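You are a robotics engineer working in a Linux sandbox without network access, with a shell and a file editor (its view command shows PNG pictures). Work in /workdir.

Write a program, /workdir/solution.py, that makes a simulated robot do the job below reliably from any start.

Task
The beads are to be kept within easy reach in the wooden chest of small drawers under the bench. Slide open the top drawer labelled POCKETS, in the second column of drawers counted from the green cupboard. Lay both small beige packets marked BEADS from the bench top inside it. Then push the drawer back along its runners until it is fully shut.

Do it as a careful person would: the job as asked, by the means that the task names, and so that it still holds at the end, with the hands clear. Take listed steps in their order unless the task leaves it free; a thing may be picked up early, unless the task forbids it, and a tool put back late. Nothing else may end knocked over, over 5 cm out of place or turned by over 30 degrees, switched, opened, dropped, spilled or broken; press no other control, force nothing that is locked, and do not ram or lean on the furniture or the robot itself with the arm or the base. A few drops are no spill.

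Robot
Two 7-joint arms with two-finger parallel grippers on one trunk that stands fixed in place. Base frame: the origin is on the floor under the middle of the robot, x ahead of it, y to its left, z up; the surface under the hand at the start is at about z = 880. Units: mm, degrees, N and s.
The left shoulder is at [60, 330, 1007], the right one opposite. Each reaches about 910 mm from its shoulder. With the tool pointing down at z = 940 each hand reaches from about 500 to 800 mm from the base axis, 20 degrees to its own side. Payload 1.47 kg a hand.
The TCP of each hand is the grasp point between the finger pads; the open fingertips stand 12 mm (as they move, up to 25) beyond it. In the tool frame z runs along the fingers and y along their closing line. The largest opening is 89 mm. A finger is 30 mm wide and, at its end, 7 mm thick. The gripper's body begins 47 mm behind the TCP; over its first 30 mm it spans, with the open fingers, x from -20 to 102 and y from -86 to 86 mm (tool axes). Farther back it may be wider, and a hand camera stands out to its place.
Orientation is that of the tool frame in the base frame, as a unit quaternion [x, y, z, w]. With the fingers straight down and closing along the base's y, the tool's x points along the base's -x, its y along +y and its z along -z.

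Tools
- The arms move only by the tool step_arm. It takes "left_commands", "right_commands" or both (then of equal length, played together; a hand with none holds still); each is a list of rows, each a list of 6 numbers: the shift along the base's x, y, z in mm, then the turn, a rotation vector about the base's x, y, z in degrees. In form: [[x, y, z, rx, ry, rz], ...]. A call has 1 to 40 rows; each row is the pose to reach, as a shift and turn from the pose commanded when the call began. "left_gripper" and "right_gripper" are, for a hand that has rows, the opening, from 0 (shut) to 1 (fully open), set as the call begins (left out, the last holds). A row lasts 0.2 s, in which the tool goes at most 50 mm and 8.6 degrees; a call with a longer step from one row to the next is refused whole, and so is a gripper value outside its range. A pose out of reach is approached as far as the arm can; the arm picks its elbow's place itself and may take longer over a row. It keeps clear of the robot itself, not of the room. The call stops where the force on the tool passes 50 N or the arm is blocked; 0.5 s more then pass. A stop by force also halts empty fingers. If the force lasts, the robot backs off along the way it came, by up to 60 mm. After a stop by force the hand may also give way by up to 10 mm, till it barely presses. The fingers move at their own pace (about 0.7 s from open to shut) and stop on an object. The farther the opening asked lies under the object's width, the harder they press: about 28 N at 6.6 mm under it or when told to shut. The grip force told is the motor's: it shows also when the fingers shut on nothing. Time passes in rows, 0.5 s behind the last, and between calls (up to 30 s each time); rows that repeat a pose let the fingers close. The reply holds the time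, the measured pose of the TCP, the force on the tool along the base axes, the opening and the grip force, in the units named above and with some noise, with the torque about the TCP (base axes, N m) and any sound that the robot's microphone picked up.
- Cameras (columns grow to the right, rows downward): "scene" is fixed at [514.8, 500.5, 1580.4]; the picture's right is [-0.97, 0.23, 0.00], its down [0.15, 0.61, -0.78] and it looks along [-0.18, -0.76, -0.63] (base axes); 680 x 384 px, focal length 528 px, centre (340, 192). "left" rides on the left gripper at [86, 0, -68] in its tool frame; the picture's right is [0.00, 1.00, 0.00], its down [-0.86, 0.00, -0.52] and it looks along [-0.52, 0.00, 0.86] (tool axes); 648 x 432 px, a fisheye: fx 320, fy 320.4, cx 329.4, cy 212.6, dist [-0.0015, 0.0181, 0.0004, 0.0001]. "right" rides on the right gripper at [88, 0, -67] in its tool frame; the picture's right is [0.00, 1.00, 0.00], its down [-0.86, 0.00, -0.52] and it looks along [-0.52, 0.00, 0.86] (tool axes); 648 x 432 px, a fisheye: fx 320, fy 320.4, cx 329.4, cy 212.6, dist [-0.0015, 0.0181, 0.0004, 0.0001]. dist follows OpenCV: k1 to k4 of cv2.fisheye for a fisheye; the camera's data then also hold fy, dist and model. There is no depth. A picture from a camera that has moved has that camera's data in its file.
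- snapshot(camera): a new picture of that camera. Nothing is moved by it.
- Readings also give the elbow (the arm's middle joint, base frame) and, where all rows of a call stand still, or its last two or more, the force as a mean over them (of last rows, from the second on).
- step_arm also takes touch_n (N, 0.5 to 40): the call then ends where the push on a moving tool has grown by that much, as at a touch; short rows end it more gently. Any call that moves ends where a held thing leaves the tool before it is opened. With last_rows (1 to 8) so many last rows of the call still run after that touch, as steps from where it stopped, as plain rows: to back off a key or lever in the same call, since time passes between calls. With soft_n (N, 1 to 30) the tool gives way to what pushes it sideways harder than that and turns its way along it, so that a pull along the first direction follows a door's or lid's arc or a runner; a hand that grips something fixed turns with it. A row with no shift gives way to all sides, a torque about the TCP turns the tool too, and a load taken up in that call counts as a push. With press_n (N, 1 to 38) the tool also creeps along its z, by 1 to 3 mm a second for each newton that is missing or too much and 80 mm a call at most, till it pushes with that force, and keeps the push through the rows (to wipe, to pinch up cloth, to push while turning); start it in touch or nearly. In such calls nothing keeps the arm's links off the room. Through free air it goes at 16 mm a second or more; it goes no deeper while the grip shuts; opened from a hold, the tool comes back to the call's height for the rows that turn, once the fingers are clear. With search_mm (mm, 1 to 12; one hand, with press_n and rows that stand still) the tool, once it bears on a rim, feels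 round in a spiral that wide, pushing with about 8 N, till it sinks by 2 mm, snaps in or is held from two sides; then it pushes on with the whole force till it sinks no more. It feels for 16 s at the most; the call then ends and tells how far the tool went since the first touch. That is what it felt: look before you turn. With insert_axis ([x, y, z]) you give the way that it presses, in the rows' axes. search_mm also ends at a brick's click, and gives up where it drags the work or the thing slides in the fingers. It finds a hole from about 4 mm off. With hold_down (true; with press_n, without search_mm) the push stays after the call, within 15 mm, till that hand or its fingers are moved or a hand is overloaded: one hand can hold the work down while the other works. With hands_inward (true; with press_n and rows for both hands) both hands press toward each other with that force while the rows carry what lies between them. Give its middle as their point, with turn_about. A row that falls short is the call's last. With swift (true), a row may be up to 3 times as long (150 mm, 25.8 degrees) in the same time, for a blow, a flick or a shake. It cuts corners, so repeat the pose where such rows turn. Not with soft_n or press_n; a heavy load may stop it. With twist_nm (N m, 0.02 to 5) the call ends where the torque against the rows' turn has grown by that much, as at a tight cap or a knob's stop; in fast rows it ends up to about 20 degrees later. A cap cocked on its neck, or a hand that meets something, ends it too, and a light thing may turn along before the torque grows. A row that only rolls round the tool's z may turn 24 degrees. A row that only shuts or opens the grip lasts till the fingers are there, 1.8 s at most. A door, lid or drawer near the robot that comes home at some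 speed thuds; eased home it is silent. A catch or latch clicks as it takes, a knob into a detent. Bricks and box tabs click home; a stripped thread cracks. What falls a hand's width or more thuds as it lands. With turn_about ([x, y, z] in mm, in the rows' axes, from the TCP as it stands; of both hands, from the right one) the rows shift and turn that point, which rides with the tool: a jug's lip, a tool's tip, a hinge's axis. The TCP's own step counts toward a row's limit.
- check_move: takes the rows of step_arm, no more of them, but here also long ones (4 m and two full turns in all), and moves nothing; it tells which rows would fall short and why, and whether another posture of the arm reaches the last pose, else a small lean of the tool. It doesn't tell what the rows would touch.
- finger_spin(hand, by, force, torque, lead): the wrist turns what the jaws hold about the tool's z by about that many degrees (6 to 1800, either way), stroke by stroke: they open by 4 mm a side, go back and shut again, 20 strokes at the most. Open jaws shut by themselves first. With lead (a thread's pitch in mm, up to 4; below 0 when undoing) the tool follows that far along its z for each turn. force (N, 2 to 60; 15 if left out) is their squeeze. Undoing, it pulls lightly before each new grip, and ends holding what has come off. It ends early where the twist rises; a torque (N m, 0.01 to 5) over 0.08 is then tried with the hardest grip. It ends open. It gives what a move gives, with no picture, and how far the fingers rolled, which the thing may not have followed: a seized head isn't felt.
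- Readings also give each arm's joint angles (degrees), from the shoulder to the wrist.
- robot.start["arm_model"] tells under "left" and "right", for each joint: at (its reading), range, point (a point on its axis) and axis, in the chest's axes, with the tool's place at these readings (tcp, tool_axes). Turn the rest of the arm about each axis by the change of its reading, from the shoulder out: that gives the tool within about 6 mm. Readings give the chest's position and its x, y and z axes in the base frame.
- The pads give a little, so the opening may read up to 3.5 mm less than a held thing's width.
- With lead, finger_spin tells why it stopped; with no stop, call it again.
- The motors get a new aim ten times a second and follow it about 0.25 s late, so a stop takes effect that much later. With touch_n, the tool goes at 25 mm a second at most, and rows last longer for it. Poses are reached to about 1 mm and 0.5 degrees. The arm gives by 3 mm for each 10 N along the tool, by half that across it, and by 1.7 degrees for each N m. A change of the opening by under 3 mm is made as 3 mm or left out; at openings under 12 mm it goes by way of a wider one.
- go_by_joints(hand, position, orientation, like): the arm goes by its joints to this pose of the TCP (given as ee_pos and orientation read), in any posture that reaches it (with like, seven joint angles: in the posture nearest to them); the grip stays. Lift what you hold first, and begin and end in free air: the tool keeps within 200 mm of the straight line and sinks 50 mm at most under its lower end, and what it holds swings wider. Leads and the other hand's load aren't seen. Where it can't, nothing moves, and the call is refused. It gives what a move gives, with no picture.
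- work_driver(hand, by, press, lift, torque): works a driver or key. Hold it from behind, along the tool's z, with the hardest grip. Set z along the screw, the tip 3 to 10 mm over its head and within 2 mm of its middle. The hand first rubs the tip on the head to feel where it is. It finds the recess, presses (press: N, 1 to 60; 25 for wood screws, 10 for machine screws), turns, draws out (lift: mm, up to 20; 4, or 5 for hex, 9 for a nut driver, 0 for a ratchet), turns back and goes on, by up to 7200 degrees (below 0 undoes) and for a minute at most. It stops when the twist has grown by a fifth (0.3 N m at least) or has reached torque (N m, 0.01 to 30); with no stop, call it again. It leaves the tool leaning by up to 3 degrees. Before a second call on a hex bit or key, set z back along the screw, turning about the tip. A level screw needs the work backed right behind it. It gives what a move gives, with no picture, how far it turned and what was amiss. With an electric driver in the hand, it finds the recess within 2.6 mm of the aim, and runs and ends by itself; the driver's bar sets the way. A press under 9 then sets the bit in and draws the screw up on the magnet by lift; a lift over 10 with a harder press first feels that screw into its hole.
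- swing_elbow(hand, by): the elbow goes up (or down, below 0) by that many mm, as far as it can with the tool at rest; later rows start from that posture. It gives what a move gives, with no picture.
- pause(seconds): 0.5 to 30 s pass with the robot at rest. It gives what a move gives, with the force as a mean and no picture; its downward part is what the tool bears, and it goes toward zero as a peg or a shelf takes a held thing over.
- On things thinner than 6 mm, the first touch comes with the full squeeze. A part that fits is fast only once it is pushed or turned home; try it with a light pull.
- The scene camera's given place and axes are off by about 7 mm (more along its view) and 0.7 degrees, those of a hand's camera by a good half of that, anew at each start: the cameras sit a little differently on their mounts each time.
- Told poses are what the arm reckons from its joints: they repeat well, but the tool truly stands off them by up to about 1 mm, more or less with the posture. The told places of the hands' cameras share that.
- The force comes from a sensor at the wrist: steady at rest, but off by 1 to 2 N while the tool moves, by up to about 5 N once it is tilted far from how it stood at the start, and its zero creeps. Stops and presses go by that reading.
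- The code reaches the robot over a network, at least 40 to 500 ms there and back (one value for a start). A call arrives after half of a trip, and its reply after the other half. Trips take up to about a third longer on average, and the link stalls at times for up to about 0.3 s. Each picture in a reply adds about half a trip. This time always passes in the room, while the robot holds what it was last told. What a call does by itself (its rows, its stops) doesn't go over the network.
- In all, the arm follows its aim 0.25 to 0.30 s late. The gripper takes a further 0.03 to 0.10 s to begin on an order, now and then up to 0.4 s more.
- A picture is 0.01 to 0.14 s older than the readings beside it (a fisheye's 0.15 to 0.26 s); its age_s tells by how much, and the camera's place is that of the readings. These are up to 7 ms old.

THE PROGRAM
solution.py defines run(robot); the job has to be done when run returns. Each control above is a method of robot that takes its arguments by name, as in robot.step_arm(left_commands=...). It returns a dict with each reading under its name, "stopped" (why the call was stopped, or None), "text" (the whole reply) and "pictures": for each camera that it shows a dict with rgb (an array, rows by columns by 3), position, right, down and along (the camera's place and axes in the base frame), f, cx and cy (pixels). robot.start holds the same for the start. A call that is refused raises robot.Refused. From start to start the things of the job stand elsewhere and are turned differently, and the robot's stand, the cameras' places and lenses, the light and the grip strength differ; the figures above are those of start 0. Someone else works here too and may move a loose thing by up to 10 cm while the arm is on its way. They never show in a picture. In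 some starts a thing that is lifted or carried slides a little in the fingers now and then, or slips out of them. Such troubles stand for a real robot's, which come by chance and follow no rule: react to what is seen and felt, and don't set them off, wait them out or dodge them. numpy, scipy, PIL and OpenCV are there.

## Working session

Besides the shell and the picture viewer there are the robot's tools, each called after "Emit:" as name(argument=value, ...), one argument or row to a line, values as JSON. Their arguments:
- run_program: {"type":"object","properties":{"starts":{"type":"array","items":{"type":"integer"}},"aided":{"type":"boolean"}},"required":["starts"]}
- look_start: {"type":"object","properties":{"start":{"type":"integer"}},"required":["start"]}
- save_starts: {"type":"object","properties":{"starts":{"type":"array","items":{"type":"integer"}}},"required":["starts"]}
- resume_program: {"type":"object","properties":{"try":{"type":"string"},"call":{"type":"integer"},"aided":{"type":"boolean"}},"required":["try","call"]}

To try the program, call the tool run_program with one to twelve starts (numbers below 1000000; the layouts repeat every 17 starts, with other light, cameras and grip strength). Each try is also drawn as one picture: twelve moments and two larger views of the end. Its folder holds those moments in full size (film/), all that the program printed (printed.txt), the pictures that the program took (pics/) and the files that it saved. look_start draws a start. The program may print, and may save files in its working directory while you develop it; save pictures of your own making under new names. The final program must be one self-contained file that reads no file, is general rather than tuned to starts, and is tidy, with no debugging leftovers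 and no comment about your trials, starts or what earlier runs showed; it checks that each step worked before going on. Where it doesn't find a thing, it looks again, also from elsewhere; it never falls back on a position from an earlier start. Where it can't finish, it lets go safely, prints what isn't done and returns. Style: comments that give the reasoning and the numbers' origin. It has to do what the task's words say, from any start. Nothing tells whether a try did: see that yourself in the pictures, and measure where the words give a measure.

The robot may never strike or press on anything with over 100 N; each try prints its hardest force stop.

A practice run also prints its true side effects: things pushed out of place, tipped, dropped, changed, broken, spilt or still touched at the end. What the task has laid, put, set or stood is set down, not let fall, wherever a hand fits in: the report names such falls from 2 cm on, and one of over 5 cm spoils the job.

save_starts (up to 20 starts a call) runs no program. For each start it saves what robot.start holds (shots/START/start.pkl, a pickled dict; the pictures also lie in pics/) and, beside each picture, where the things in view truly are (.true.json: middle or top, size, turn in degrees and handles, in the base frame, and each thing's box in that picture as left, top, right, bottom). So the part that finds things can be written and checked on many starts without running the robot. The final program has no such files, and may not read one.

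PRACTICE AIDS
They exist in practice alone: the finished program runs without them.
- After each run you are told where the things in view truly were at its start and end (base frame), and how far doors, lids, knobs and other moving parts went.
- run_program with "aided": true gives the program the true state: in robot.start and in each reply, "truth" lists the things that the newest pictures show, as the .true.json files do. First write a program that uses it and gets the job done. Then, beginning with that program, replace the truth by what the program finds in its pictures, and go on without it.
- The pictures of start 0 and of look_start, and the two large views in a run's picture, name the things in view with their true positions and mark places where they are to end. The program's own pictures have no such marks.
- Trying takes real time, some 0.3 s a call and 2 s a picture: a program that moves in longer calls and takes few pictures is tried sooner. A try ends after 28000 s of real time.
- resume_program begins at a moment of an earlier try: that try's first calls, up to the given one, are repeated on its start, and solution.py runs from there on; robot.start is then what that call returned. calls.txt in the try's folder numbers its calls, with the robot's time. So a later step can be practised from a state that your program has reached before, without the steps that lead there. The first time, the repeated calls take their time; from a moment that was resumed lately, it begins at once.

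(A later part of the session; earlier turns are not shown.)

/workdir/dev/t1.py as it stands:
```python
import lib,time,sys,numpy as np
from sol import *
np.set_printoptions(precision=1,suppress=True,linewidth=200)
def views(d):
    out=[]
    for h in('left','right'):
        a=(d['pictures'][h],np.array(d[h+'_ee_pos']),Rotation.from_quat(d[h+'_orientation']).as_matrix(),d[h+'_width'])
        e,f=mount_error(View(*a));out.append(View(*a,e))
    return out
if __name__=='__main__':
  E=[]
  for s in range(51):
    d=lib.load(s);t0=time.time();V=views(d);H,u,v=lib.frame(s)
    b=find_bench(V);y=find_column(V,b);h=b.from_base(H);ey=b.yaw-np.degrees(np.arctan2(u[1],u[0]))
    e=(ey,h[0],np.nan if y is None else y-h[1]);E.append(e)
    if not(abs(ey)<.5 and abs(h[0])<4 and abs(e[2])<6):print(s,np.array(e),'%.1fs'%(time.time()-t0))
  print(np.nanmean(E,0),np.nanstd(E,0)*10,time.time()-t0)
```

```bash
cd /workdir/dev; cat parts/30_hand.py parts/90_debug.py
```

```text
# ----------------------------------------------------------------------------------
# Arms
# ----------------------------------------------------------------------------------

# From the arm model: the wrist's pivot lies 247 mm behind the TCP and 76 mm to the
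# side, and upper arm and forearm together are 649 mm long.
WRIST_BACK, WRIST_SIDE, ARM_LENGTH = 247.0, 76.0, 649.0
ARM_FOLDED = 230.0  # shoulder to wrist, with the elbow near its stop
# A resting hand stands out to its own side, above all that lies on the bench, so that
# neither it nor its elbow is in the other arm's way.
PARK_BEARING, PARK_RADIUS, PARK_Z = 60.0, 380.0, 1060.0


def raised(pose, z):
    return np.r_[pose[:2], z, pose[3:]]


def interpolate(start, poses, step, turn):
    """Poses on the straight way through `poses`, `step` mm and `turn` degrees apart at most."""
    path = []
    for goal in poses:
        change = goal - start
        count = int(np.ceil(max(np.linalg.norm(change[:3]) / step, np.abs(change[3:]).sum() / turn, 1)))
        path += [start + change * (i + 1) / count for i in range(count)]
        start = goal
    return path


class Hand:
    """One arm with its gripper and camera. Its poses are in the base frame.

    Yaw is not wrapped but counts whole turns, so that moving from one yaw to the
    next never takes the wrist through its stop, which lies where the camera points
    back at the shoulder.
    """

    def __init__(self, robot, name):
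        self.robot, self.name, self.reply = robot, name, robot.start
        model = robot.start["arm_model"][name]
        self.shoulder = np.add(robot.start["chest position"], model["point"][0])
        # The first and the last joint are upright at the start; these are their senses.
        self.senses = np.sign([model["axis"][0][2], model["axis"][6][2]])
        wrist = self.senses[1] * self.read("joint angles")[6]
        self.pose = np.r_[self.read("ee_pos"), self.bearing(self.read("ee_pos")) + wrist, 0, 0]
        self.pose = self.measured()
        self.parked = False
        self.mount_error, self.mount_fit = np.zeros(3), 0.0

    def read(self, what):
        return np.array(self.reply[f"{self.name}_{what}"])

    def axes(self):
        return Rotation.from_quat(self.read("orientation")).as_matrix()

    def measured(self):
        yaw, roll, pitch = Rotation.from_matrix(self.axes() * [1, -1, -1]).as_euler("ZXY", degrees=True)
        return np.r_[self.read("ee_pos"), self.pose[3] + wrap(yaw - self.pose[3]), roll, -pitch]

    def distance(self, pose):
        """How far the hand is from a pose, with a turn counted at an arm of 100 mm."""
        return np.linalg.norm(pose[:3] - self.read("ee_pos")) + 100 * np.linalg.norm(
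            tool_axes(*pose[3:]) - self.axes()) / np.sqrt(2)

    def bearing(self, point):
        return np.degrees(np.arctan2(point[1] - self.shoulder[1], point[0] - self.shoulder[0]))

    def wrist_turn(self, pose):
        return pose[3] - self.bearing(pose)

    def wound(self, pose):
        """The same pose, with the count of turns that keeps the wrist within its stops."""
        return np.r_[pose[:3], self.bearing(pose) + wrap(self.wrist_turn(pose)), pose[4:]]

    def margin(self, poses):
        """By how much these poses spare the arm from being fully stretched or folded."""
        stretches = [self.stretch(pose) for pose in poses]
        return min(ARM_LENGTH - max(stretches), min(stretches) - ARM_FOLDED)

    def stretch(self, pose):
        """The distance from shoulder to wrist that this pose needs."""
        along = tool_axes(*pose[3:])[:, 2]
        offset = pose[:3] - WRIST_BACK * along - self.shoulder
        return np.hypot(offset @ along, np.linalg.norm(np.cross(offset, along)) - WRIST_SIDE)

    def view_of(self, reply):
        """The reply's picture. The mount is measured anew until the fingers' outline
        was seen well, since a dark ground may hide part of it."""
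        state = (reply["pictures"][self.name], self.read("ee_pos"), self.axes(), self.read("width"))
        if self.mount_fit < 0.75 and self.read("width") > FULL_OPENING - 1:
            error, fit = mount_error(View(*state))
            if fit > max(self.mount_fit, 0.5):
                self.mount_error, self.mount_fit = error, fit
        return View(*state, self.mount_error)

    def look(self):
        self.reply = self.robot.pause(seconds=0.5)  # a picture is up to 0.26 s old
        return self.view_of(self.robot.snapshot(camera=self.name))

    def commands(self, path):
        back = tool_axes(*self.pose[3:]).T
        turns = [Rotation.from_matrix(tool_axes(*pose[3:]) @ back).as_rotvec(degrees=True) for pose in path]
        rows = [np.r_[pose[:3] - self.pose[:3], turn].tolist() for pose, turn in zip(path, turns)]
        return {f"{self.name}_commands": rows}

    def can_reach(self, poses):
        """Whether the arm gets through these poses without meeting a limit or the robot."""
        step, turn = 40.0, 8.0
        while len(path := interpolate(self.pose, poses, step, turn)) > 40:
            step, turn = 1.1 * step, 1.1 * turn
        try:
            return "fall short" not in self.robot.check_move(**self.commands(path))["text"]
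        except self.robot.Refused:
            return False

    def move(self, *poses, step=40.0, turn=8.0, opening=None, touch=None):
        """Go through the poses, `step` mm to a row of 0.2 s. False if the move ended
        early: by a touch of `touch` N, a stop, a lost load or the arm's limits."""
        self.parked = False
        options = {} if touch is None else {"touch_n": touch}
        if opening is not None:
            options[f"{self.name}_gripper"] = min(opening / FULL_OPENING, 1.0)
        path = interpolate(self.pose, poses, step, turn)
        while path:
            # A row's turn is counted from the call's start: keep it under half a turn.
            count = sum(np.abs(pose[3:] - self.pose[3:]).sum() < 170 for pose in path[:40])
            part, path = path[:count], path[count:]
            self.reply = self.robot.step_arm(**self.commands(part), **options)
            if self.reply["stopped"] or "out of reach" in self.reply["text"]:
                # The robot's aim then lies on the rows' line, as far along as the tool got.
                self.pose = min(interpolate(self.pose, part, 0.2, 0.2), key=self.distance)
                return False
            self.pose = part[-1]
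            options.pop(f"{self.name}_gripper", None)
        return True

    def go(self, *poses, **options):
        """A move through free air, which has to arrive."""
        if not self.move(*poses, **options):
            raise Failed(f"the {self.name} hand did not get there: {self.reply['stopped'] or 'out of reach'}")
        # After a stop, the robot's aim may differ from what was assumed here.
        if np.linalg.norm(self.read("ee_pos") - self.pose[:3]) > 2.0:
            self.reply = self.robot.pause(seconds=0.5)
            self.pose = self.measured()
            self.move(poses[-1], step=10.0)

    def grip(self, opening):
        """Set the fingers, wait for them, and return the opening that they reached."""
        self.move(*[self.pose] * 3, opening=opening)
        return float(self.read("width"))

    def holds(self, width):
        """Whether the fingers press on something this wide. The pads give by up to 3.5 mm."""
        return self.read("grasp_force") > 5 and -4.5 < self.read("width") - width < 6

    def upright(self, pose):
        """Go by joints to a pose in free air, with the elbow straight above the shoulder.
        Along straight ways the elbow drifts sideways, and would sink lower each time."""
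        quaternion = Rotation.from_matrix(tool_axes(*pose[3:])).as_quat()
        first, last = self.senses * [self.bearing(pose), self.wrist_turn(pose)]
        try:
            self.reply = self.robot.go_by_joints(
                hand=self.name, position=pose[:3].tolist(), orientation=quaternion.tolist(),
                like=[float(first), 0, 0, 100, 0, 80, float(last)])
        except self.robot.Refused:
            return  # nothing has moved, and the present posture has to do
        self.pose = pose
        if self.distance(pose) > 20:
            self.pose = self.measured()

    def park(self):
        if self.parked:
            return
        bearing = PARK_BEARING * np.sign(self.shoulder[1])
        wrist = np.clip(self.wrist_turn(self.pose), -90, 90)
        place = np.r_[(self.shoulder + PARK_RADIUS * heading(bearing))[:2], PARK_Z, bearing + wrist, 0, 0]
        if self.can_reach([place]):
            self.move(place)  # the straight way is the one known to be free
        self.upright(place)
        if self.distance(place) > 20:
            raise Failed(f"the {self.name} hand did not get to its resting place")
        self.parked = True

    def withdraw(self):
        """After a failure: let go, and leave for the resting place with care."""
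        try:
            if self.read("grasp_force") > 5:
                self.grip(self.read("width") + 14)
            along = self.axes()[:, 2]
            if along[2] > -0.84:  # flatter than 57 degrees: the hand is at the drawer's front
                self.move(self.pose - np.r_[130 * along, 0, 0, 0], step=5.0, touch=15.0)
            if self.pose[2] < CLEAR_Z - 25:
                self.move(raised(self.pose, CLEAR_Z), step=5.0, touch=15.0)
            if self.pose[2] >= CLEAR_Z - 25:
                self.park()
        except (Failed, self.robot.Refused) as reason:
            print(f"Not done: clearing the {self.name} hand ({reason}).")




# ---- development only ----
import builtins as _b, re as _re, pickle as _pk
np.set_printoptions(precision=1, suppress=True)
_log = open("log.txt", "w")
def print(*a):
    _b.print(_re.sub(r"(\.\d\d)\d+", r"\1", _re.sub(r"np.float\d\d", "", " ".join(map(str, a)))), file=_log, flush=True)
debug = print
class _Spy:
    def __init__(s, r): s._r = r; s.start = r.start; s.Refused = r.Refused; s.n = 0
    def __getattr__(s, name):
        def call(**k):
            s.n += 1
            try: r = getattr(s._r, name)(**k)
            except s._r.Refused as e:
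                print("  [%d] %s REFUSED %s" % (s.n, name, e)); raise
            h = k.get("hand") or k.get("camera") or ("left" if "left_commands" in k else "right" if "right_commands" in k else None)
            extra = [l.split("; the commanded pose")[0].replace("the force on the tool changed by as much as was asked", "TOUCH")[:170] for l in r["text"].split("\n") if not l.startswith(("left_", "right_", "chest", "clock", "taken", "every row")) and "joints allow" not in l]
            if name in ("step_arm", "go_by_joints"):
                print("  [%d] %.0fs %s %s q%s F%s w%.1f/%.0f" % (s.n, r["clock"], h[0], np.round(r[h + "_ee_pos"], 1).tolist(), np.round(r[h + "_joint angles"]).astype(int).tolist(), r[h + "_force"], r[h + "_width"], r[h + "_grasp_force"]), *extra)
            elif name == "snapshot":
                print("  [%d] snap %s" % (s.n, h), *[(t["centre"], t["yaw"], t["tilt"]) for t in r.get("truth", []) if "beads" in t["name"]])
            elif extra: print("  [%d] %s" % (s.n, name), *extra)
            return r
        return call
_look = Cell.look
def _saving_look(s, hand):
    v = _look(s, hand)
    _pk.dump(dict(picture=dict(v.picture), tcp=v.tcp, axes=v.axes, opening=float(hand.read("width")), error=hand.mount_error, bench=s.bench and (s.bench.origin, s.bench.yaw)), open("view%03d.pkl" % hand.robot.n, "wb"))
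    return v
Cell.look = _saving_look
_run = run
def run(robot):
    _run(_Spy(robot))
```

```bash
cd /workdir/dev; cat parts/40_job.py
```

```text
class Cell:
    """The two arms, and what they have seen of the bench."""

    def __init__(self, robot):
        self.hands = [Hand(robot, name) for name in ("left", "right")]
        self.views = [hand.view_of(robot.start) for hand in self.hands]
        self.bench = None

    def look(self, hand):
        self.views.append(hand.look())
        return self.views[-1]

    def make_way_for(self, hand):
        for other in self.hands:
            if other is not hand:
                other.park()

    def park(self):
        for hand in self.hands:
            hand.park()

    def look_around(self, turn):
        """Further pictures of the furniture, from the resting places with the wrists turned."""
        self.park()
        for hand in self.hands:
            hand.move(np.r_[hand.pose[:3], hand.bearing(hand.pose) + turn, 0, 25], opening=FULL_OPENING)
            self.look(hand)

    def find_frame(self):
        """Set up the bench frame from all pictures so far; False if they do not show it."""
        bench = find_bench(self.views)
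        column = None if bench is None else find_column(self.views, bench)
        if column is not None:
            self.bench = bench.shifted(0, column)
        return column is not None


# ----------------------------------------------------------------------------------
# The drawer
# ----------------------------------------------------------------------------------

# Round a packet the gripper's knuckles span 153 mm. They have to pass between the
# drawer's front wall and the bench edge, which are (pull - 87) mm apart.
PULL, LEAST_PULL = 275.0, 250.0
BAR_OPENING = 28.0  # 9 mm of play each side, and the upper finger still fits behind the bar
BAR_DEPTH = 10.0    # the TCP stays this short of the bar, so that the tips clear the front

HandleGrip = namedtuple("HandleGrip", "hand side pitch")


class Drawer:
    """Finds the POCKETS drawer and moves it by its handle."""

    def __init__(self, cell):
        self.cell, self.grip, self.pulled = cell, None, 0.0

    def pose(self, pulled, back=0.0, grip=None):
        """The hand on the bar with the drawer this far out, or `back` mm short of it.

        One finger goes above the bar and one below, so the hand can turn about it.
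        It slopes down by 30 degrees under the bench's overhang, and by 55 farther out,
        where a flatter hand would meet the robot's stand.
        """
        hand, side, pitch = grip or self.grip
        angles = (90.0 * side, (np.interp(pulled, [50, 200], [30, 55]) - 90) * side, pitch)
        point = np.array([-pulled, 0, BAR_Z]) - (BAR_DEPTH + back) * tool_axes(*angles)[:, 2]
        return hand.wound(self.cell.bench.pose(point, *angles))

    def way(self, start, end, grip=None):
        count = 2 + int(abs(end - start) / 40)
        return [self.pose(pulled, 0, grip) for pulled in np.linspace(start, end, count)]

    def way_out(self, pulled, grip=None):
        """From the bar back along the fingers till the overhang is cleared, then up and
        towards the hand's own side, away from the foot of the other arm."""
        off = self.pose(pulled, np.interp(pulled, [0, 200], [130, 60]), grip)
        aside = self.cell.bench.axes[:, 1] * 100 * np.sign((grip or self.grip).hand.shoulder[1])
        return [off, np.r_[(off[:3] + aside)[:2], CLEAR_Z, off[3], 0, 0]]

    def choose_grip(self):
        """The hand and its attitude that work the whole travel most easily, or None."""
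        for hand in self.cell.hands:
            hand.grip(BAR_OPENING)  # the robot's check of a move goes by the present opening
        self.cell.park()
        options = []
        for grip in itertools.starmap(HandleGrip, itertools.product(self.cell.hands, (1, -1), (0, 15, -15))):
            way = self.way(0, PULL + 10, grip)  # the aim runs ahead of a pulling hand
            path = self.way_out(0, grip)[::-1] + way + self.way_out(PULL, grip)
            turn = max(abs(grip.hand.wrist_turn(pose)) for pose in way)
            options.append((abs(grip.pitch) + turn / 5 - min(grip.hand.margin(way), 60), grip, path))
        for _, grip, path in sorted(options, key=lambda option: option[0]):
            if grip.hand.can_reach(path):
                debug("grip", grip.hand.name, grip[1:], round(_))
                return grip
        return None

    def read_label(self):
        """Come before the drawer and find its label, from nearer by if need be."""
        hand = self.grip.hand
        off, above = self.way_out(self.pulled)
        if hand.parked:
            hand.go(above, opening=BAR_OPENING)
        for pose in (off, self.pose(self.pulled, 40)):
            hand.go(pose, step=25.0)
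            label = find_label(self.cell.look(hand), self.cell.bench, FRONT_X - self.pulled)
            if label is not None:
                debug("label at", label)
                return label
        return None

    def feel_front(self):
        """How far out the shut or nearly shut drawer is, by a fingertip's touch above the bar."""
        hand = self.grip.hand
        hand.go(self.pose(0, 14), step=10.0)
        if hand.move(self.pose(0, -22), step=1.0, touch=3.0):
            raise Failed("the drawer's front was not felt")
        pose = hand.measured()
        tips = self.cell.bench.from_base(pose[:3] + fingertips(pose[3:], BAR_OPENING))
        debug("front felt", FRONT_X - tips[:, 0].max())
        return FRONT_X - tips[:, 0].max()

    def find(self):
        """Find the drawer by its place, make sure of it by its label, and put the bench
        frame exactly on it. While that fails, the hands look from elsewhere."""
        for turn in (None, 60, -60, 0, 120, -120):
            if turn is not None:
                self.cell.look_around(turn)
            self.grip = self.choose_grip() if self.cell.find_frame() else None
            if self.grip is None:
                continue
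            label = self.read_label()
            if label is not None:
                self.cell.bench = self.cell.bench.shifted(label[0] - FRONT_X, label[1])
                self.cell.bench = self.cell.bench.shifted(-self.feel_front(), 0)
                return
            self.leave()
        raise Failed("no drawer labelled POCKETS was found within reach")

    def approach(self):
        """Bring the fingers before the bar, wherever the drawer now stands."""
        label = self.read_label()
        # The label tells the travel to about 4 mm, less well than the hand that left it.
        if label is not None and abs(FRONT_X - label[0] - self.pulled) > 6:
            self.pulled = max(FRONT_X - label[0], 0.0)
        self.grip.hand.go(self.pose(self.pulled, 30), step=15.0)

    def take_bar(self):
        hand = self.grip.hand
        hand.move(self.pose(self.pulled), step=4.0, touch=8.0)
        hand.grip(0)
        return hand.holds(BAR_THICKNESS)

    def slide(self, to, step=15.0, touch=None):
        """Move the held bar, and note from the hand's pose where the drawer then is."""
        hand = self.grip.hand
        arrived = hand.move(*self.way(self.pulled, to)[1:], step=step, touch=touch)
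        bar = hand.read("ee_pos") + BAR_DEPTH * hand.axes()[:, 2]
        self.pulled = -self.cell.bench.from_base(bar)[0]
        debug("pulled", self.pulled)
        return arrived

    def let_go(self):
        """Open the fingers, with the aim taken back to the hand so that it does not spring."""
        hand = self.grip.hand
        hand.move(hand.measured(), step=5.0)
        hand.grip(BAR_OPENING)

    def leave(self):
        hand = self.grip.hand
        off, above = self.way_out(self.pulled)
        hand.go(off, step=15.0)
        hand.go(above)
        hand.upright(above)
        hand.park()

    def open(self):
        self.find()
        for attempt in range(3):
            if attempt:
                self.approach()
            # The arm gives under the pull; if much is missing, that is asked for on top.
            if self.take_bar() and self.slide(PULL) and self.pulled < PULL - 10:
                self.slide(2 * PULL - self.pulled)
            done = self.grip.hand.holds(BAR_THICKNESS) and self.pulled >= LEAST_PULL
            self.let_go()
            if done:
                return self.leave()
        raise Failed("the drawer did not come out far enough")

    def shut(self):
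        self.cell.park()
        for attempt in range(3):
            self.approach()
            if self.take_bar() and self.slide(min(self.pulled, 20.0)):
                # It is eased home at 7 mm a second, till the push has grown by 12 N or more.
                self.slide(-30.0, step=1.5, touch=12.0 + 10 * attempt)
            self.let_go()
            # The bar may slide in the fingers, so only the front tells that it is home.
            if self.pulled < 6:
                self.pulled = self.feel_front()
                if self.pulled < 1.0:  # two touches of the shut drawer agree to half of that
                    return self.leave()
        raise Failed("the drawer did not go fully home")


# ----------------------------------------------------------------------------------
# The packets
# ----------------------------------------------------------------------------------

PICK_OPENING = PACKET[1] + 16     # 8 mm of play each side; a close look is good to 3 mm
SQUEEZE = PACKET[1] - 6           # about 15 N: a firm hold on 0.5 N that leaves no mark
RELEASE_OPENING = PACKET[1] + 10
TIP_GAP = 3.0                     # fingertips above the ground, with the packet on it
HOVERS = (100.0, 40.0)            # the hand looks from this far back on its way in
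LIFT = 32.0                       # enough to pass over the other packet
SLOTS_Y = (50.0, -50.0)           # end to end in the 218 mm wide drawer, with 20 mm gaps
# The gripper's outermost low parts (tool frame), with 10 mm to spare: camera, the box
# opposite it, knuckles and linkage. They are low enough to meet the heat press.
LOW_PARTS = np.array([[112, 0, -66], [75, 0, -66], [-66, 0, -82],
                      *itertools.product((-20, 20), (-88, 88), [-59]),
                      *itertools.product((-20, 20), (-66, 66), [-33])], float)

Transfer = namedtuple("Transfer", "packet hand yaw roll pitch slot")


def apart(one, other):
    return np.linalg.norm(one.centre - other.centre)


def tcp_over(ground, angles):
    """Where the TCP is when the fingers hold a packet that lies on this point. The
    pads' middle is 0.7 of the way from the TCP to the tips."""
    tips = fingertips(angles, PACKET[1])
    return np.r_[ground[:2] - 0.7 * tips.mean(axis=0)[:2], ground[2] + TIP_GAP - tips[:, 2].min()]


class Packets:
    """Takes the packets from the bench to the open drawer."""

    def __init__(self, cell, drawer):
        self.cell, self.drawer = cell, drawer
        self.loose = []    # packets last seen on the bench
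        self.taken = []    # y of the places in the drawer where one was laid or seen
        self.misses = []   # transfers that did not work

    def note(self, view, xs=(EDGE_X, 400), ys=(-650, 650)):
        """Add the packets in this view to those known on the bench, and return them."""
        found = find_packets(view, self.cell.bench, xs, ys, BENCH_Z)
        self.loose = found + [old for old in self.loose if all(apart(old, new) > 45 for new in found)]
        debug("packets", [(p.centre[:2].round(1).tolist(), round(p.yaw), round(p.score, 2)) for p in found])
        return found

    def forget(self, packet):
        self.loose = [other for other in self.loose if other is not packet]

    def look_down(self, x, y):
        """A picture from above this place, or None if it is out of reach. Pitched by 25
        degrees, the camera looks nearly straight down and past the fingers."""
        options = []
        for hand, yaw in itertools.product(self.cell.hands, (0, 45, -45, 90, -90)):
            pose = hand.wound(self.cell.bench.pose([x, y, CLEAR_Z + 30], yaw, 0, 25))
            if hand.margin([pose]) > 0:
                # Best is the hand that is out already, with its wide picture along the bench.
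                cost = 150 * hand.parked + abs(yaw) / 2 + abs(hand.wrist_turn(pose)) / 4
                options.append((cost - min(hand.margin([pose]), 60), hand, pose))
        for _, hand, pose in sorted(options, key=lambda option: option[0]):
            self.cell.make_way_for(hand)
            if hand.can_reach([pose]):
                hand.go(pose, opening=FULL_OPENING)
                return self.cell.look(hand)
        return None

    def search_bench(self):
        """Look along the bench, outwards from the drawer, till a packet is seen."""
        for y in (0, -250, 250, -500, 500):
            view = self.look_down(40, y)
            if view is not None and self.note(view):
                return

    def count_in_drawer(self):
        view = self.look_down(self.slot_x() - 25, 0)
        xs = (INNER_FRONT_X - self.drawer.pulled, FRONT_X)
        found = [] if view is None else find_packets(view, self.cell.bench, xs, (-100, 100), FLOOR_Z)
        self.taken += [packet.centre[1] for packet in found]
        debug("in drawer", [(p.centre[:2].round(1).tolist(), round(p.yaw), round(p.score, 2)) for p in found])
        return len(found)

    def slot_x(self):
        """Midway between the drawer's front wall and the bench edge."""
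        return (INNER_FRONT_X - self.drawer.pulled + EDGE_X) / 2

    def grasp_pose(self, transfer, back=0.0):
        """The hand across the packet's width, or `back` mm short of that."""
        angles = (transfer.yaw, transfer.roll, transfer.pitch)
        point = tcp_over(np.r_[transfer.packet.centre[:2], BENCH_Z], angles)
        return self.cell.bench.pose(point - back * tool_axes(*angles)[:, 2], *angles)

    def way(self, transfer):
        """Poses from the grasp to the drawer's floor, always above the bench or the drawer.

        In the drawer the fingers close along its length, and the pitch is that of the
        grasp, so that the packet lies flat again. The hand is turned so that it leans
        away from the side wall; if it is upright, its low camera is to the middle.
        """
        bench, pitch = self.cell.bench, transfer.pitch
        grasp = self.grasp_pose(transfer)
        _, y, z = bench.from_base(grasp[:3]) + LIFT * UP
        side = np.sign(transfer.slot) * (1 if pitch > 0 else -1)
        angles = (90 * side, 0, pitch)
        slot = np.array([self.slot_x(), transfer.slot, FLOOR_Z])
        down = transfer.hand.wound(bench.pose(tcp_over(slot, angles), *angles))
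        # The packet is drawn away from the press before it is turned. Where it leaves
        # the bench, the hand leans towards the robot to spare the arm's reach.
        front = np.r_[bench.to_base([20, y, z]), grasp[3:]]
        edge = np.r_[bench.to_base([0, np.clip(y, -70, 70), z]), down[3], -8 * side, pitch]
        return [raised(grasp, z), front, edge, raised(down, z), down]

    def poses(self, transfer):
        return [self.grasp_pose(transfer, back) for back in (HOVERS[0], 0)] + self.way(transfer)

    def cost(self, transfer):
        """How awkward a transfer is, on a scale where 12 degrees of pitch count 12."""
        hand, bench, poses = transfer.hand, self.cell.bench, self.poses(transfer)
        if hand.margin(poses) < 0:
            return np.inf
        # Tilt takes pad off the packet's 18 mm side, and roll does so fastest.
        tilt = transfer.pitch ** 2 / 12 + 6 * abs(transfer.roll)
        strain = max(30 - hand.margin(poses), 0)
        twist = max(max(abs(hand.wrist_turn(pose)) for pose in poses) - 130, 0) / 2
        parts = bench.from_base(poses[1][:3] + LOW_PARTS @ tool_axes(*poses[1][3:]).T)
        crowding = 1.5 * np.clip(TALLEST_Z - parts[:, 2], 0, 12) @ is_covered(self.cell.views, bench, parts)
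        overlap = 10 * max([PACKET[0] - abs(transfer.slot - y) for y in self.taken] + [0])
        repeats = 60 * sum(apart(miss.packet, transfer.packet) < 20 and abs(wrap(miss.yaw - transfer.yaw)) < 20
                           and (miss.roll, miss.pitch) == (transfer.roll, transfer.pitch) for miss in self.misses)
        return tilt + strain + twist + crowding + overlap + repeats

    def plan(self):
        """The easiest transfer that also leaves the other packet a slot in reach, or None."""
        bench, options = self.cell.bench, []
        for packet, hand, flip, roll, pitch, slot in itertools.product(
                self.loose, self.cell.hands, (0, 180), (0, 8, -8), (0, 12, -12, 22, -22, 30), SLOTS_Y):
            yaw = hand.wound(bench.pose(packet.centre, packet.yaw + flip))[3] - bench.yaw
            transfer = Transfer(packet, hand, yaw, roll, pitch, slot)
            if (cost := self.cost(transfer)) < np.inf:
                options.append((cost, transfer))

        def total(option):
            cost, transfer = option
            rest = [c for c, other in options if other.packet is not transfer.packet and other.slot != transfer.slot]
            return cost + (0 if self.taken else min(rest + [300]) / 2)

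        for cost, transfer in sorted(options, key=total)[:40]:
            self.cell.make_way_for(transfer.hand)
            if transfer.hand.can_reach(self.poses(transfer)):
                debug("plan", round(cost), transfer.packet.centre[:2].round(), transfer.hand.name, transfer[2:])
                return transfer
        return None

    def pick(self, transfer):
        """Close in on the packet and grip it. It may have been moved meanwhile, so the
        hand looks twice on its way. Returns the transfer as corrected, or None."""
        hand, planned, cost = transfer.hand, transfer.packet, self.cost(transfer)
        x, y, _ = planned.centre
        self.forget(planned)
        for back in HOVERS:
            hand.go(self.grasp_pose(transfer, back), opening=PICK_OPENING)
            found = self.note(self.cell.look(hand), (x - 130, x + 130), (y - 130, y + 130))
            same = [packet for packet in found
                    if apart(packet, planned) < 15 and abs(wrap(packet.yaw - planned.yaw, 180)) < 12]
            if not same or self.cost(transfer) > cost + 15:  # moved, or now seen to be hemmed in
                break
            self.forget(same[0])
            transfer = transfer._replace(packet=same[0], yaw=transfer.yaw + wrap(same[0].yaw - transfer.yaw, 180))
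        else:
            hand.go(self.grasp_pose(transfer, HOVERS[-1] - 8), step=10.0)
            if hand.move(self.grasp_pose(transfer), step=3.0, touch=5.0):
                hand.grip(SQUEEZE)
                if hand.holds(PACKET[1]):
                    return transfer
                hand.grip(PICK_OPENING)
            self.misses.append(transfer)
        hand.go(self.grasp_pose(transfer, HOVERS[0]), step=20.0)
        return None

    def lay(self, transfer):
        """Carry the held packet into the drawer and set it down there. If something is in
        the way it is taken back to the bench; if it slips out, the hand only rises."""
        hand = transfer.hand
        lifted, front, edge, over, down = self.way(transfer)
        legs = [(lifted, 10.0, None), (front, 25.0, None), (edge, 25.0, None), (over, 25.0, None),
                (raised(down, down[2] + 22), 5.0, 8.0)]
        passed = []
        for pose, step, touch in legs:
            if not hand.move(pose, step=step, touch=touch):
                break
            passed.append(pose)
        else:
            self.taken.append(transfer.slot)
        if hand.holds(PACKET[1]) and len(passed) < len(legs):
            self.misses.append(transfer)
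            hand.move(*passed[::-1], step=15.0)
            down = self.grasp_pose(transfer)
        if hand.holds(PACKET[1]):
            # It may have slid in the fingers, so the ground is found by touch, at 8 mm a second.
            hand.move(raised(hand.pose, down[2] - 6), step=1.6, touch=3.0)
        hand.grip(RELEASE_OPENING)
        hand.go(raised(hand.pose, over[2]), step=20.0)
        hand.move(raised(hand.pose, CLEAR_Z - 20))  # as high as the arm gets

    def put_away(self):
        for view in self.cell.views[:2]:
            self.note(view)
        for _ in range(12):  # two transfers, and room for moved packets, misses and slips
            if not self.loose:
                self.search_bench()
            if not self.loose:
                raise Failed("fewer than two were seen in the drawer, and none is seen on the bench")
            transfer = self.plan()
            if transfer is None:
                self.loose = []  # what is out of reach is looked for anew
            elif held := self.pick(transfer):
                self.lay(held)
                if self.count_in_drawer() >= 2:
                    return
        raise Failed("a packet on the bench could not be reached or kept hold of")


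def run(robot):
    cell = Cell(robot)
    drawer = Drawer(cell)

    def attempt(what, step):
        try:
            step()
            return True
        except (Failed, robot.Refused) as reason:
            print(f"Not done: {what} ({reason}).")
            for hand in cell.hands:
                hand.withdraw()
            return False

    if attempt("opening the POCKETS drawer", drawer.open):
        laid = attempt("laying both BEADS packets in the drawer", Packets(cell, drawer).put_away)
    else:
        laid = False
        print("Not done: laying the BEADS packets in the drawer.")
    # A drawer that was moved is shut in any case.
    if drawer.pulled > 1.0 and attempt("shutting the drawer", drawer.shut) and laid:
        print("Done: both packets were seen in the POCKETS drawer, and it was felt to be shut.")
```

```bash
cd /workdir/dev; cat lib.py; cat t6.py; cat kin.py; ls /workdir/runs | tail -20; ls /workdir/runs/012_start3* | head -60
```

```text
import pickle,json,numpy as np,cv2,sys
from PIL import Image
sys.path.insert(0,'/workdir')
def load(s): return pickle.load(open(f'/workdir/shots/{s}/start.pkl','rb'))
def truth(s):
    T={}
    for c in ['scene','left','right']:
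        for t in json.load(open(f'/workdir/shots/{s}/pics/000_{c}.true.json'))['things']:
            T[(t['name'],tuple(t['centre']))]=t
    return list(T.values())
def loadpic(path):
    p=json.load(open(path[:-4]+'.json')); p={k:(np.array(v) if isinstance(v,list) else v) for k,v in p.items()}
    p['rgb']=np.array(Image.open(path).convert('RGB')); return p
def project(p,P):
    d=np.asarray(P,float)-p['position']
    x,y,z=d@p['right'],d@p['down'],d@p['along']
    if p.get('model')=='fisheye':
        r=np.hypot(x,y)+1e-9; t=np.arctan2(r,z); k=p['dist']
        td=t*(1+k[0]*t**2+k[1]*t**4+k[2]*t**6+k[3]*t**8)
        return np.stack([p['cx']+p['f']*td*x/r,p['cy']+p['fy']*td*y/r],-1)
    z=np.maximum(z,1e-3)
    return np.stack([p['cx']+p['f']*x/z,p['cy']+p['f']*y/z],-1)
def ray(p,uv):
    uv=np.asarray(uv,float)
    a=(uv[...,0]-p['cx'])/p['f']; b=(uv[...,1]-p['cy'])/p.get('fy',p['f'])
    if p.get('model')=='fisheye':
        td=np.hypot(a,b)+1e-12;t=td.copy();k=p['dist']
        for _ in range(12): t=td/(1+k[0]*t**2+k[1]*t**4+k[2]*t**6+k[3]*t**8)
        x,y,z=np.sin(t)*a/td,np.sin(t)*b/td,np.cos(t)
    else:
        n=np.sqrt(a*a+b*b+1);x,y,z=a/n,b/n,1/n
    return x[...,None]*p['right']+y[...,None]*p['down']+z[...,None]*p['along']
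def rectify(p,o,ex,ey,w,h):
    j,i=np.meshgrid(np.arange(w),np.arange(h))
    P=np.asarray(o,float)+j[...,None]*np.asarray(ex,float)+i[...,None]*np.asarray(ey,float)
    uv=project(p,P).astype(np.float32)
    return cv2.remap(p['rgb'],uv[...,0],uv[...,1],cv2.INTER_LINEAR)
def frame(s):
    t=[t for t in truth(s) if t['name']=='pockets drawer'][0]
    u=-np.array(t['axis']);u/=np.linalg.norm(u);v=np.cross([0,0,1],u)
    return np.array(t['handles'][0]),u,v
def tri(ps,uvs):
    A=np.zeros((3,3));b=np.zeros(3)
    for p,uv in zip(ps,uvs):
        d=ray(p,uv);M=np.eye(3)-np.outer(d,d);A+=M;b+=M@p['position']
    return np.linalg.solve(A,b)
def sheet(ims,cols,path):
    h=max(i.shape[0] for i in ims);w=max(i.shape[1] for i in ims)
    M=np.zeros((-(-len(ims)//cols)*h,cols*w,3),np.uint8)
    for i,im in enumerate(ims):
        if im.ndim==2: im=np.dstack([im]*3)
        M[i//cols*h:i//cols*h+im.shape[0],i%cols*w:i%cols*w+im.shape[1]]=im
    Image.fromarray(M).save(path)
def view_of(path,s,opening=88.8):
    """View of a saved picture; the tool pose follows from the camera's mount at the start."""
    import sol
    h=path[:-4].split('_')[-1];d=load(s) if isinstance(s,int) else s;p0=d['pictures'][h]
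    R0=sol.Rotation.from_quat(d[h+'_orientation']).as_matrix();t0=np.array(d[h+'_ee_pos'])
    e,_=sol.mount_error(sol.View(p0,t0,R0,d[h+'_width']))
    C0=np.c_[p0['right'],p0['down'],p0['along']];p=loadpic(path);C=np.c_[p['right'],p['down'],p['along']]
    R=C@C0.T@R0;t=p['position']-R@R0.T@(p0['position']-t0)
    return sol.View(p,t,R,opening,e)
from t1 import *
import sol,sys
class R:
    class Refused(Exception):pass
    def __init__(s,d):s.start=d
    def check_move(s,**k):return {'text':'ok'}
sol.Hand.park=lambda s:None
for s in range(17):
    d=lib.load(s);c=Cell(R(d));H,u,v=lib.frame(s);c.bench=B=Frame([H[0],H[1],0],np.degrees(np.arctan2(u[1],u[0])))
    D=Drawer(c);D.pulled=270;P=Packets(c,D)
    P.loose=[Packet(np.r_[B.from_base(t['centre'])[:2],898],t['yaw']-B.yaw,1) for t in lib.truth(s) if 'beads' in t['name']]
    print('---',s)
    for i in range(2):
        t0=time.time();t=P.plan();P.loose=[p for p in P.loose if p is not t.packet];P.taken.append(t.slot)
        print('    ',[round(t.hand.stretch(p)) for p in P.poses(t)],[round(t.hand.wrist_turn(p)) for p in P.poses(t)],'%.1fs'%(time.time()-t0))
import numpy as np
from scipy.spatial.transform import Rotation as Rot
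def rodr(a,t):
    K=np.array([[0,-a[2],a[1]],[a[2],0,-a[0]],[-a[1],a[0],0]]);return np.eye(3)+np.sin(t)*K+(1-np.cos(t))*K@K
class Arm:
    def __init__(s,start,hand):
        m=start['arm_model'][hand];c=np.array(start['chest position'])
        s.at=np.array(m['at']);s.lo,s.hi=np.array(m['range']).T
        s.pt=np.array(m['point'])+c;s.ax=np.array(m['axis']);s.ax/=np.linalg.norm(s.ax,axis=1)[:,None]
        s.tcp=np.array(m['tcp'])+c;s.R=np.array(m['tool_axes']).T
    def fk(s,q):
        R=np.eye(3);t=np.zeros(3);P=[];A=[]
        for i in range(7):
            P.append(R@s.pt[i]+t);A.append(R@s.ax[i])
            r=rodr(s.ax[i],np.radians(q[i]-s.at[i]));t=t+R@(s.pt[i]-r@s.pt[i]);R=R@r
        return R@s.tcp+t,R@s.R,np.array(P),np.array(A)
    def ik(s,q,p,R,n=40):
        q=np.array(q,float)
        for _ in range(n):
            x,Q,P,A=s.fk(q)
            e=np.r_[(p-x)/300,Rot.from_matrix(R@Q.T).as_rotvec()]
            if np.linalg.norm(e)<1e-3:break
            J=np.vstack([np.cross(A,x-P).T/300,A.T])
            d=J.T@np.linalg.solve(J@J.T+1e-3*np.eye(6),e);d*=min(1,.3/np.abs(d).max())
            q=np.clip(q+np.degrees(d),s.lo+2,s.hi-2)
        return q,np.linalg.norm(e)
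def handle_R(u,tilt,side,swing=0):
    t=np.radians(tilt);v=np.cross([0,0,1],u)
    z=np.cos(t)*u-np.sin(t)*np.array([0,0,1]);x=side*v
    R=np.c_[x,np.cross(z,x),z]
    return rodr(R[:,1]*np.sign(R[2,1]),np.radians(swing))@R
005_start2
008_start1
008_start12
008_start13
008_start15
009_start15
010_start12
010_start15
010_start2
011_start12
011_start15
011_start2
012_start0
012_start1
012_start11
012_start13
012_start14
012_start3
012_start5
012_start6
calls.txt
film
film.png
log.txt
pics
printed.txt
solution.py
view013.pkl
view030.pkl
view033.pkl
view038.pkl
view041.pkl
view057.pkl
view064.pkl
view067.pkl
view074.pkl
view079.pkl
view082.pkl
view089.pkl
view094.pkl
view097.pkl
view104.pkl
view110.pkl
view113.pkl
view120.pkl
view128.pkl
view131.pkl
view138.pkl
view145.pkl
view148.pkl
view155.pkl
view162.pkl
view165.pkl
view181.pkl
view189.pkl
```

```bash
cd /workdir/runs; cut -c1-210 012_start3*/log.txt | sed -n 30,125p
```

```text
  [28] 71s l [591.5, 71.7, 1004.8] q[-12, 34, 55, 78, -27, 82, 130] F[0.2, -0.1, 0.2] w65.7/0
  [30] snap left
packets [([36.0, -94.0], 88, (0.9))]
  [31] 75s l [594.6, 74.2, 944.7] q[-14, 36, 55, 86, -30, 74, 131] F[-0.5, 0.0, -0.3] w65.7/0
  [33] snap left
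packets [([5.0, -25.0], 87, (0.79))]
  [34] 78s l [595.4, 74.3, 1004.6] q[-12, 34, 55, 78, -27, 82, 129] F[0.1, 0.0, -0.5] w65.7/0
plan 0 [  5. -25.] left ((86.99), 0, 0, -50.0)
  [36] 79s l [564.6, 143.4, 1005.0] q[-31, 22, 62, 95, -20, 75, 121] F[0.1, -0.4, -0.1] w65.7/0
  [38] snap left
packets [([4.0, -25.0], 87, (0.88))]
  [39] 82s l [563.4, 142.8, 945.3] q[-31, 25, 60, 102, -23, 67, 123] F[-0.3, -0.2, 0.0] w66.0/0
  [41] snap left
packets [([4.0, -25.0], 87, (0.81))]
  [42] 85s l [563.6, 142.4, 937.2] q[-30, 25, 59, 103, -24, 66, 123] F[-0.2, -0.2, 0.0] w65.7/0
  [43] 88s l [563.4, 142.9, 905.0] q[-29, 27, 57, 106, -26, 62, 125] F[0.0, -0.1, -0.2] w65.7/0
  [44] 90s l [563.7, 143.0, 905.2] q[-29, 27, 57, 106, -26, 62, 124] F[-0.2, -0.2, -0.3] w49.2/16
  [45] 91s l [563.1, 143.1, 937.6] q[-31, 25, 60, 103, -24, 66, 123] F[-0.2, 0.0, -0.5] w49.2/16
  [46] 92s l [579.5, 142.3, 937.4] q[-28, 28, 57, 99, -25, 68, 123] F[-0.1, -0.3, -0.6] w49.2/16
  [47] 93s l [559.1, 143.6, 936.9] q[-36, 17, 62, 113, -22, 53, 126] F[-0.4, 0.1, -0.7] w49.2/16
  [48] 95s l [437.8, 119.1, 936.6] q[-41, -13, 67, 127, 14, 59, 108] F[0.1, -0.1, -1.0] w49.2/16
  [49] 103s l [438.5, 118.5, 746.4] q[-21, 28, 48, 134, -39, 33, 147] F[-0.2, -0.2, -0.1] w49.2/16
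  [50] 107s l [438.3, 118.4, 723.7] q[-17, 31, 43, 133, -43, 30, 150] F[0.0, -0.1, 0.1] w49.2/16 stopped in row 17 (left hand): TOUCH
  [51] 108s l [438.3, 118.3, 723.7] q[-17, 31, 43, 133, -43, 30, 150] F[0.0, 0.0, 0.0] w59.7/0
  [52] 111s l [437.8, 118.9, 937.9] q[-41, -13, 67, 127, 14, 59, 107] F[0.0, -0.1, -0.2] w59.7/0
  [53] 112s l [437.9, 119.1, 1000.3] q[-39, -19, 62, 120, 18, 70, 104] F[-0.1, 0.1, -0.1] w59.7/0
  [55] 116s l [413.6, 168.7, 1050.5] q[-4, -40, 28, 142, 11, 51, 16] F[-0.2, -0.3, 0.0] w88.8/0
  [57] snap left
in drawer [([-119.2, -51.0], 90, (0.92))]
  [59] 122s l [249.1, 658.7, 1059.9] q[-45, -20, -13, 121, -5, 78, 28] F[-0.3, 0.1, -0.4] w88.8/0
  [60] 123s l [250.1, 659.7, 1060.1] q[-62, -19, 2, 121, 0, 78, 24] F[0.0, -0.1, 0.0] w88.8/0
plan 48 [ 171. -282.] right ((-13.99), 0, 12, 50.0)
  [62] 128s r [706.3, -109.8, 1006.6] q[-2, 42, 41, 62, -35, 77, 49] F[0.3, 0.2, -0.2] w66.3/0
  [64] snap right
packets [([175.0, -280.0], 166, (0.91))]
  [65] 132s r [721.9, -110.0, 947.8] q[-2, 46, 38, 64, -36, 70, 50] F[0.3, 0.3, -0.2] w66.3/0
  [67] snap right
packets [([174.0, -280.0], 166, (0.9))]
  [68] 135s r [723.0, -110.2, 939.9] q[-2, 46, 38, 65, -37, 69, 50] F[0.3, 0.4, -0.3] w66.3/0
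  [69] 137s r [727.6, -111.9, 922.1] q[-2, 48, 37, 65, -37, 67, 50] F[0.0, -0.3, 0.2] w66.3/0 stopped in row 9 (right hand): TOUCH
  [70] 139s r [709.4, -106.7, 1005.1] q[0, 42, 38, 60, -34, 77, 48] F[0.2, 0.2, -0.4] w66.3/0
  [72] 142s r [600.1, 167.5, 1050.2] q[14, 44, 51, 61, -39, 63, 14] F[0.1, 0.1, -0.1] w88.8/0
  [74] snap right
packets [([173.0, -280.0], 166, (0.72))]
  [75] check_move right hand would fall short: row 4, 5, 6, 7, 8, 9 (row 4: the arm is stretched; short by 6.0 mm and 3.0 degrees; another posture of the arm reaches the last pose)
plan 76 [ 173. -280.] right ((-14.00), 0, 22, 50.0)
  [77] 147s r [690.1, -102.1, 1002.4] q[-4, 31, 38, 82, -38, 61, 56] F[0.5, 0.5, -0.2] w66.0/0
  [79] snap right
packets [([175.0, -280.0], 166, (0.92))]
  [80] 150s r [714.0, -107.9, 947.5] q[-3, 37, 35, 81, -42, 56, 58] F[0.2, 0.3, 0.1] w66.0/0
  [82] snap right
packets [([174.0, -280.0], 166, (0.86))]
  [83] 153s r [715.0, -108.3, 939.3] q[-3, 37, 34, 81, -42, 55, 58] F[0.2, 0.4, 0.0] w66.0/0
  [84] 155s r [721.2, -110.1, 927.1] q[-2, 39, 34, 81, -42, 54, 58] F[0.4, 0.1, -0.3] w66.0/0 stopped in row 7 (right hand): TOUCH
  [85] 157s r [690.9, -102.0, 1002.3] q[-3, 30, 36, 82, -37, 60, 56] F[0.3, 0.4, -0.2] w66.0/0
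  [87] 159s r [600.7, 167.1, 1050.7] q[15, 44, 50, 62, -38, 63, 14] F[0.5, -0.3, 0.2] w88.8/0
  [89] snap right
packets [([173.0, -280.0], 166, (0.72))]
  [90] check_move right hand would fall short: row 5, 6, 7, 8, 9 (row 5: the arm is stretched; short by 26.0 mm and 12.0 degrees; another posture of the arm reaches the last pose)
plan 83 [ 173. -280.] right ((-14.00), -8, 12, 50.0)
  [92] 166s r [712.9, -92.2, 1009.2] q[15, 53, 29, 37, -37, 92, 44] F[0.3, 0.4, -0.3] w66.0/0
  [94] snap right
packets [([175.0, -280.0], 166, (0.92))]
  [95] 169s r [725.0, -102.6, 951.7] q[9, 52, 33, 48, -40, 83, 48] F[-0.1, 0.7, 0.0] w66.0/0
  [97] snap right
packets [([175.0, -280.0], 166, (0.89))]
  [98] 172s r [726.0, -104.5, 943.6] q[8, 52, 33, 50, -40, 81, 48] F[0.3, 0.6, -0.1] w66.0/0
  [99] 173s r [727.3, -104.8, 942.2] q[8, 52, 33, 51, -40, 80, 48] F[0.1, 0.3, -0.3] w66.0/0 stopped in row 3 (right hand): TOUCH
  [100] 175s r [714.0, -91.7, 1008.8] q[15, 54, 31, 34, -39, 93, 44] F[0.1, 0.6, -0.1] w66.0/0
  [102] 179s r [600.2, 167.0, 1049.3] q[15, 44, 50, 62, -38, 62, 14] F[0.3, 0.4, -0.2] w88.8/0
  [104] snap right
packets [([173.0, -280.0], 166, (0.72))]
  [105] check_move right hand would fall short: row 4, 5, 6, 7, 8, 9 (row 4: the arm is stretched; short by 8.0 mm and 3.0 degrees; another posture of the arm reaches the last pose)
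  [106] check_move right hand would fall short: row 4, 5, 6, 7, 8, 24, 25, 26 (row 4: the arm is stretched; short by 20.0 mm and 9.0 degrees; another posture of the arm reaches the last pos
plan 88 [ 173. -280.] right ((-14.00), -8, 22, 50.0)
  [108] 185s r [693.7, -87.9, 1005.9] q[6, 36, 33, 70, -42, 73, 56] F[0.0, 0.9, 0.2] w66.0/0
  [110] snap right
packets [([175.0, -280.0], 166, (0.91))]
  [111] 189s r [715.5, -100.5, 950.7] q[6, 41, 31, 71, -44, 67, 57] F[0.2, 0.4, -0.2] w66.0/0
  [113] snap right
packets [([174.0, -280.0], 166, (0.85))]
  [114] 192s r [716.9, -102.5, 944.5] q[5, 41, 30, 72, -44, 66, 57] F[-0.8, 0.1, 1.4] w66.0/0
  [115] 193s r [717.1, -102.2, 944.2] q[5, 41, 30, 73, -44, 65, 57] F[0.1, 0.6, -0.1] w66.0/0 stopped in row 3 (right hand): TOUCH
  [116] 194s r [693.8, -87.8, 1006.3] q[7, 36, 32, 70, -41, 72, 55] F[0.3, 0.3, -0.2] w66.0/0
  [118] 197s r [599.3, 167.6, 1050.7] q[15, 43, 49, 62, -37, 62, 14] F[0.0, 0.7, 0.0] w88.8/0
  [120] snap right
packets [([173.0, -280.0], 165, (0.72))]
  [121] check_move right hand would fall short: row 4, 5, 6, 7, 8, 9 (row 4: the arm is stretched; short by 7.0 mm and 3.0 degrees; another posture of the arm reaches the last pose)
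  [122] check_move right hand would fall short: row 4, 5, 6, 7, 8, 24, 25, 26 (row 4: the arm is stretched; short by 20.0 mm and 9.0 degrees; another posture of the arm reaches the last pos
plan 90 [ 173. -280.] right ((-15.00), 0, 12, 50.0)
  [124] 203s r [708.2, -105.3, 1008.0] q[2, 42, 36, 60, -32, 77, 48] F[-0.4, 0.9, 0.3] w66.0/0
  [126] 205s r [708.8, -106.6, 1005.9] q[2, 42, 36, 60, -32, 77, 49] F[0.0, 0.4, 0.0] w66.0/0
  [128] snap right
packets [([175.0, -280.0], 166, (0.91))]
  [129] 208s r [722.3, -109.3, 947.3] q[1, 45, 34, 64, -33, 70, 49] F[0.0, 0.5, 0.0] w66.0/0
  [131] snap right
```

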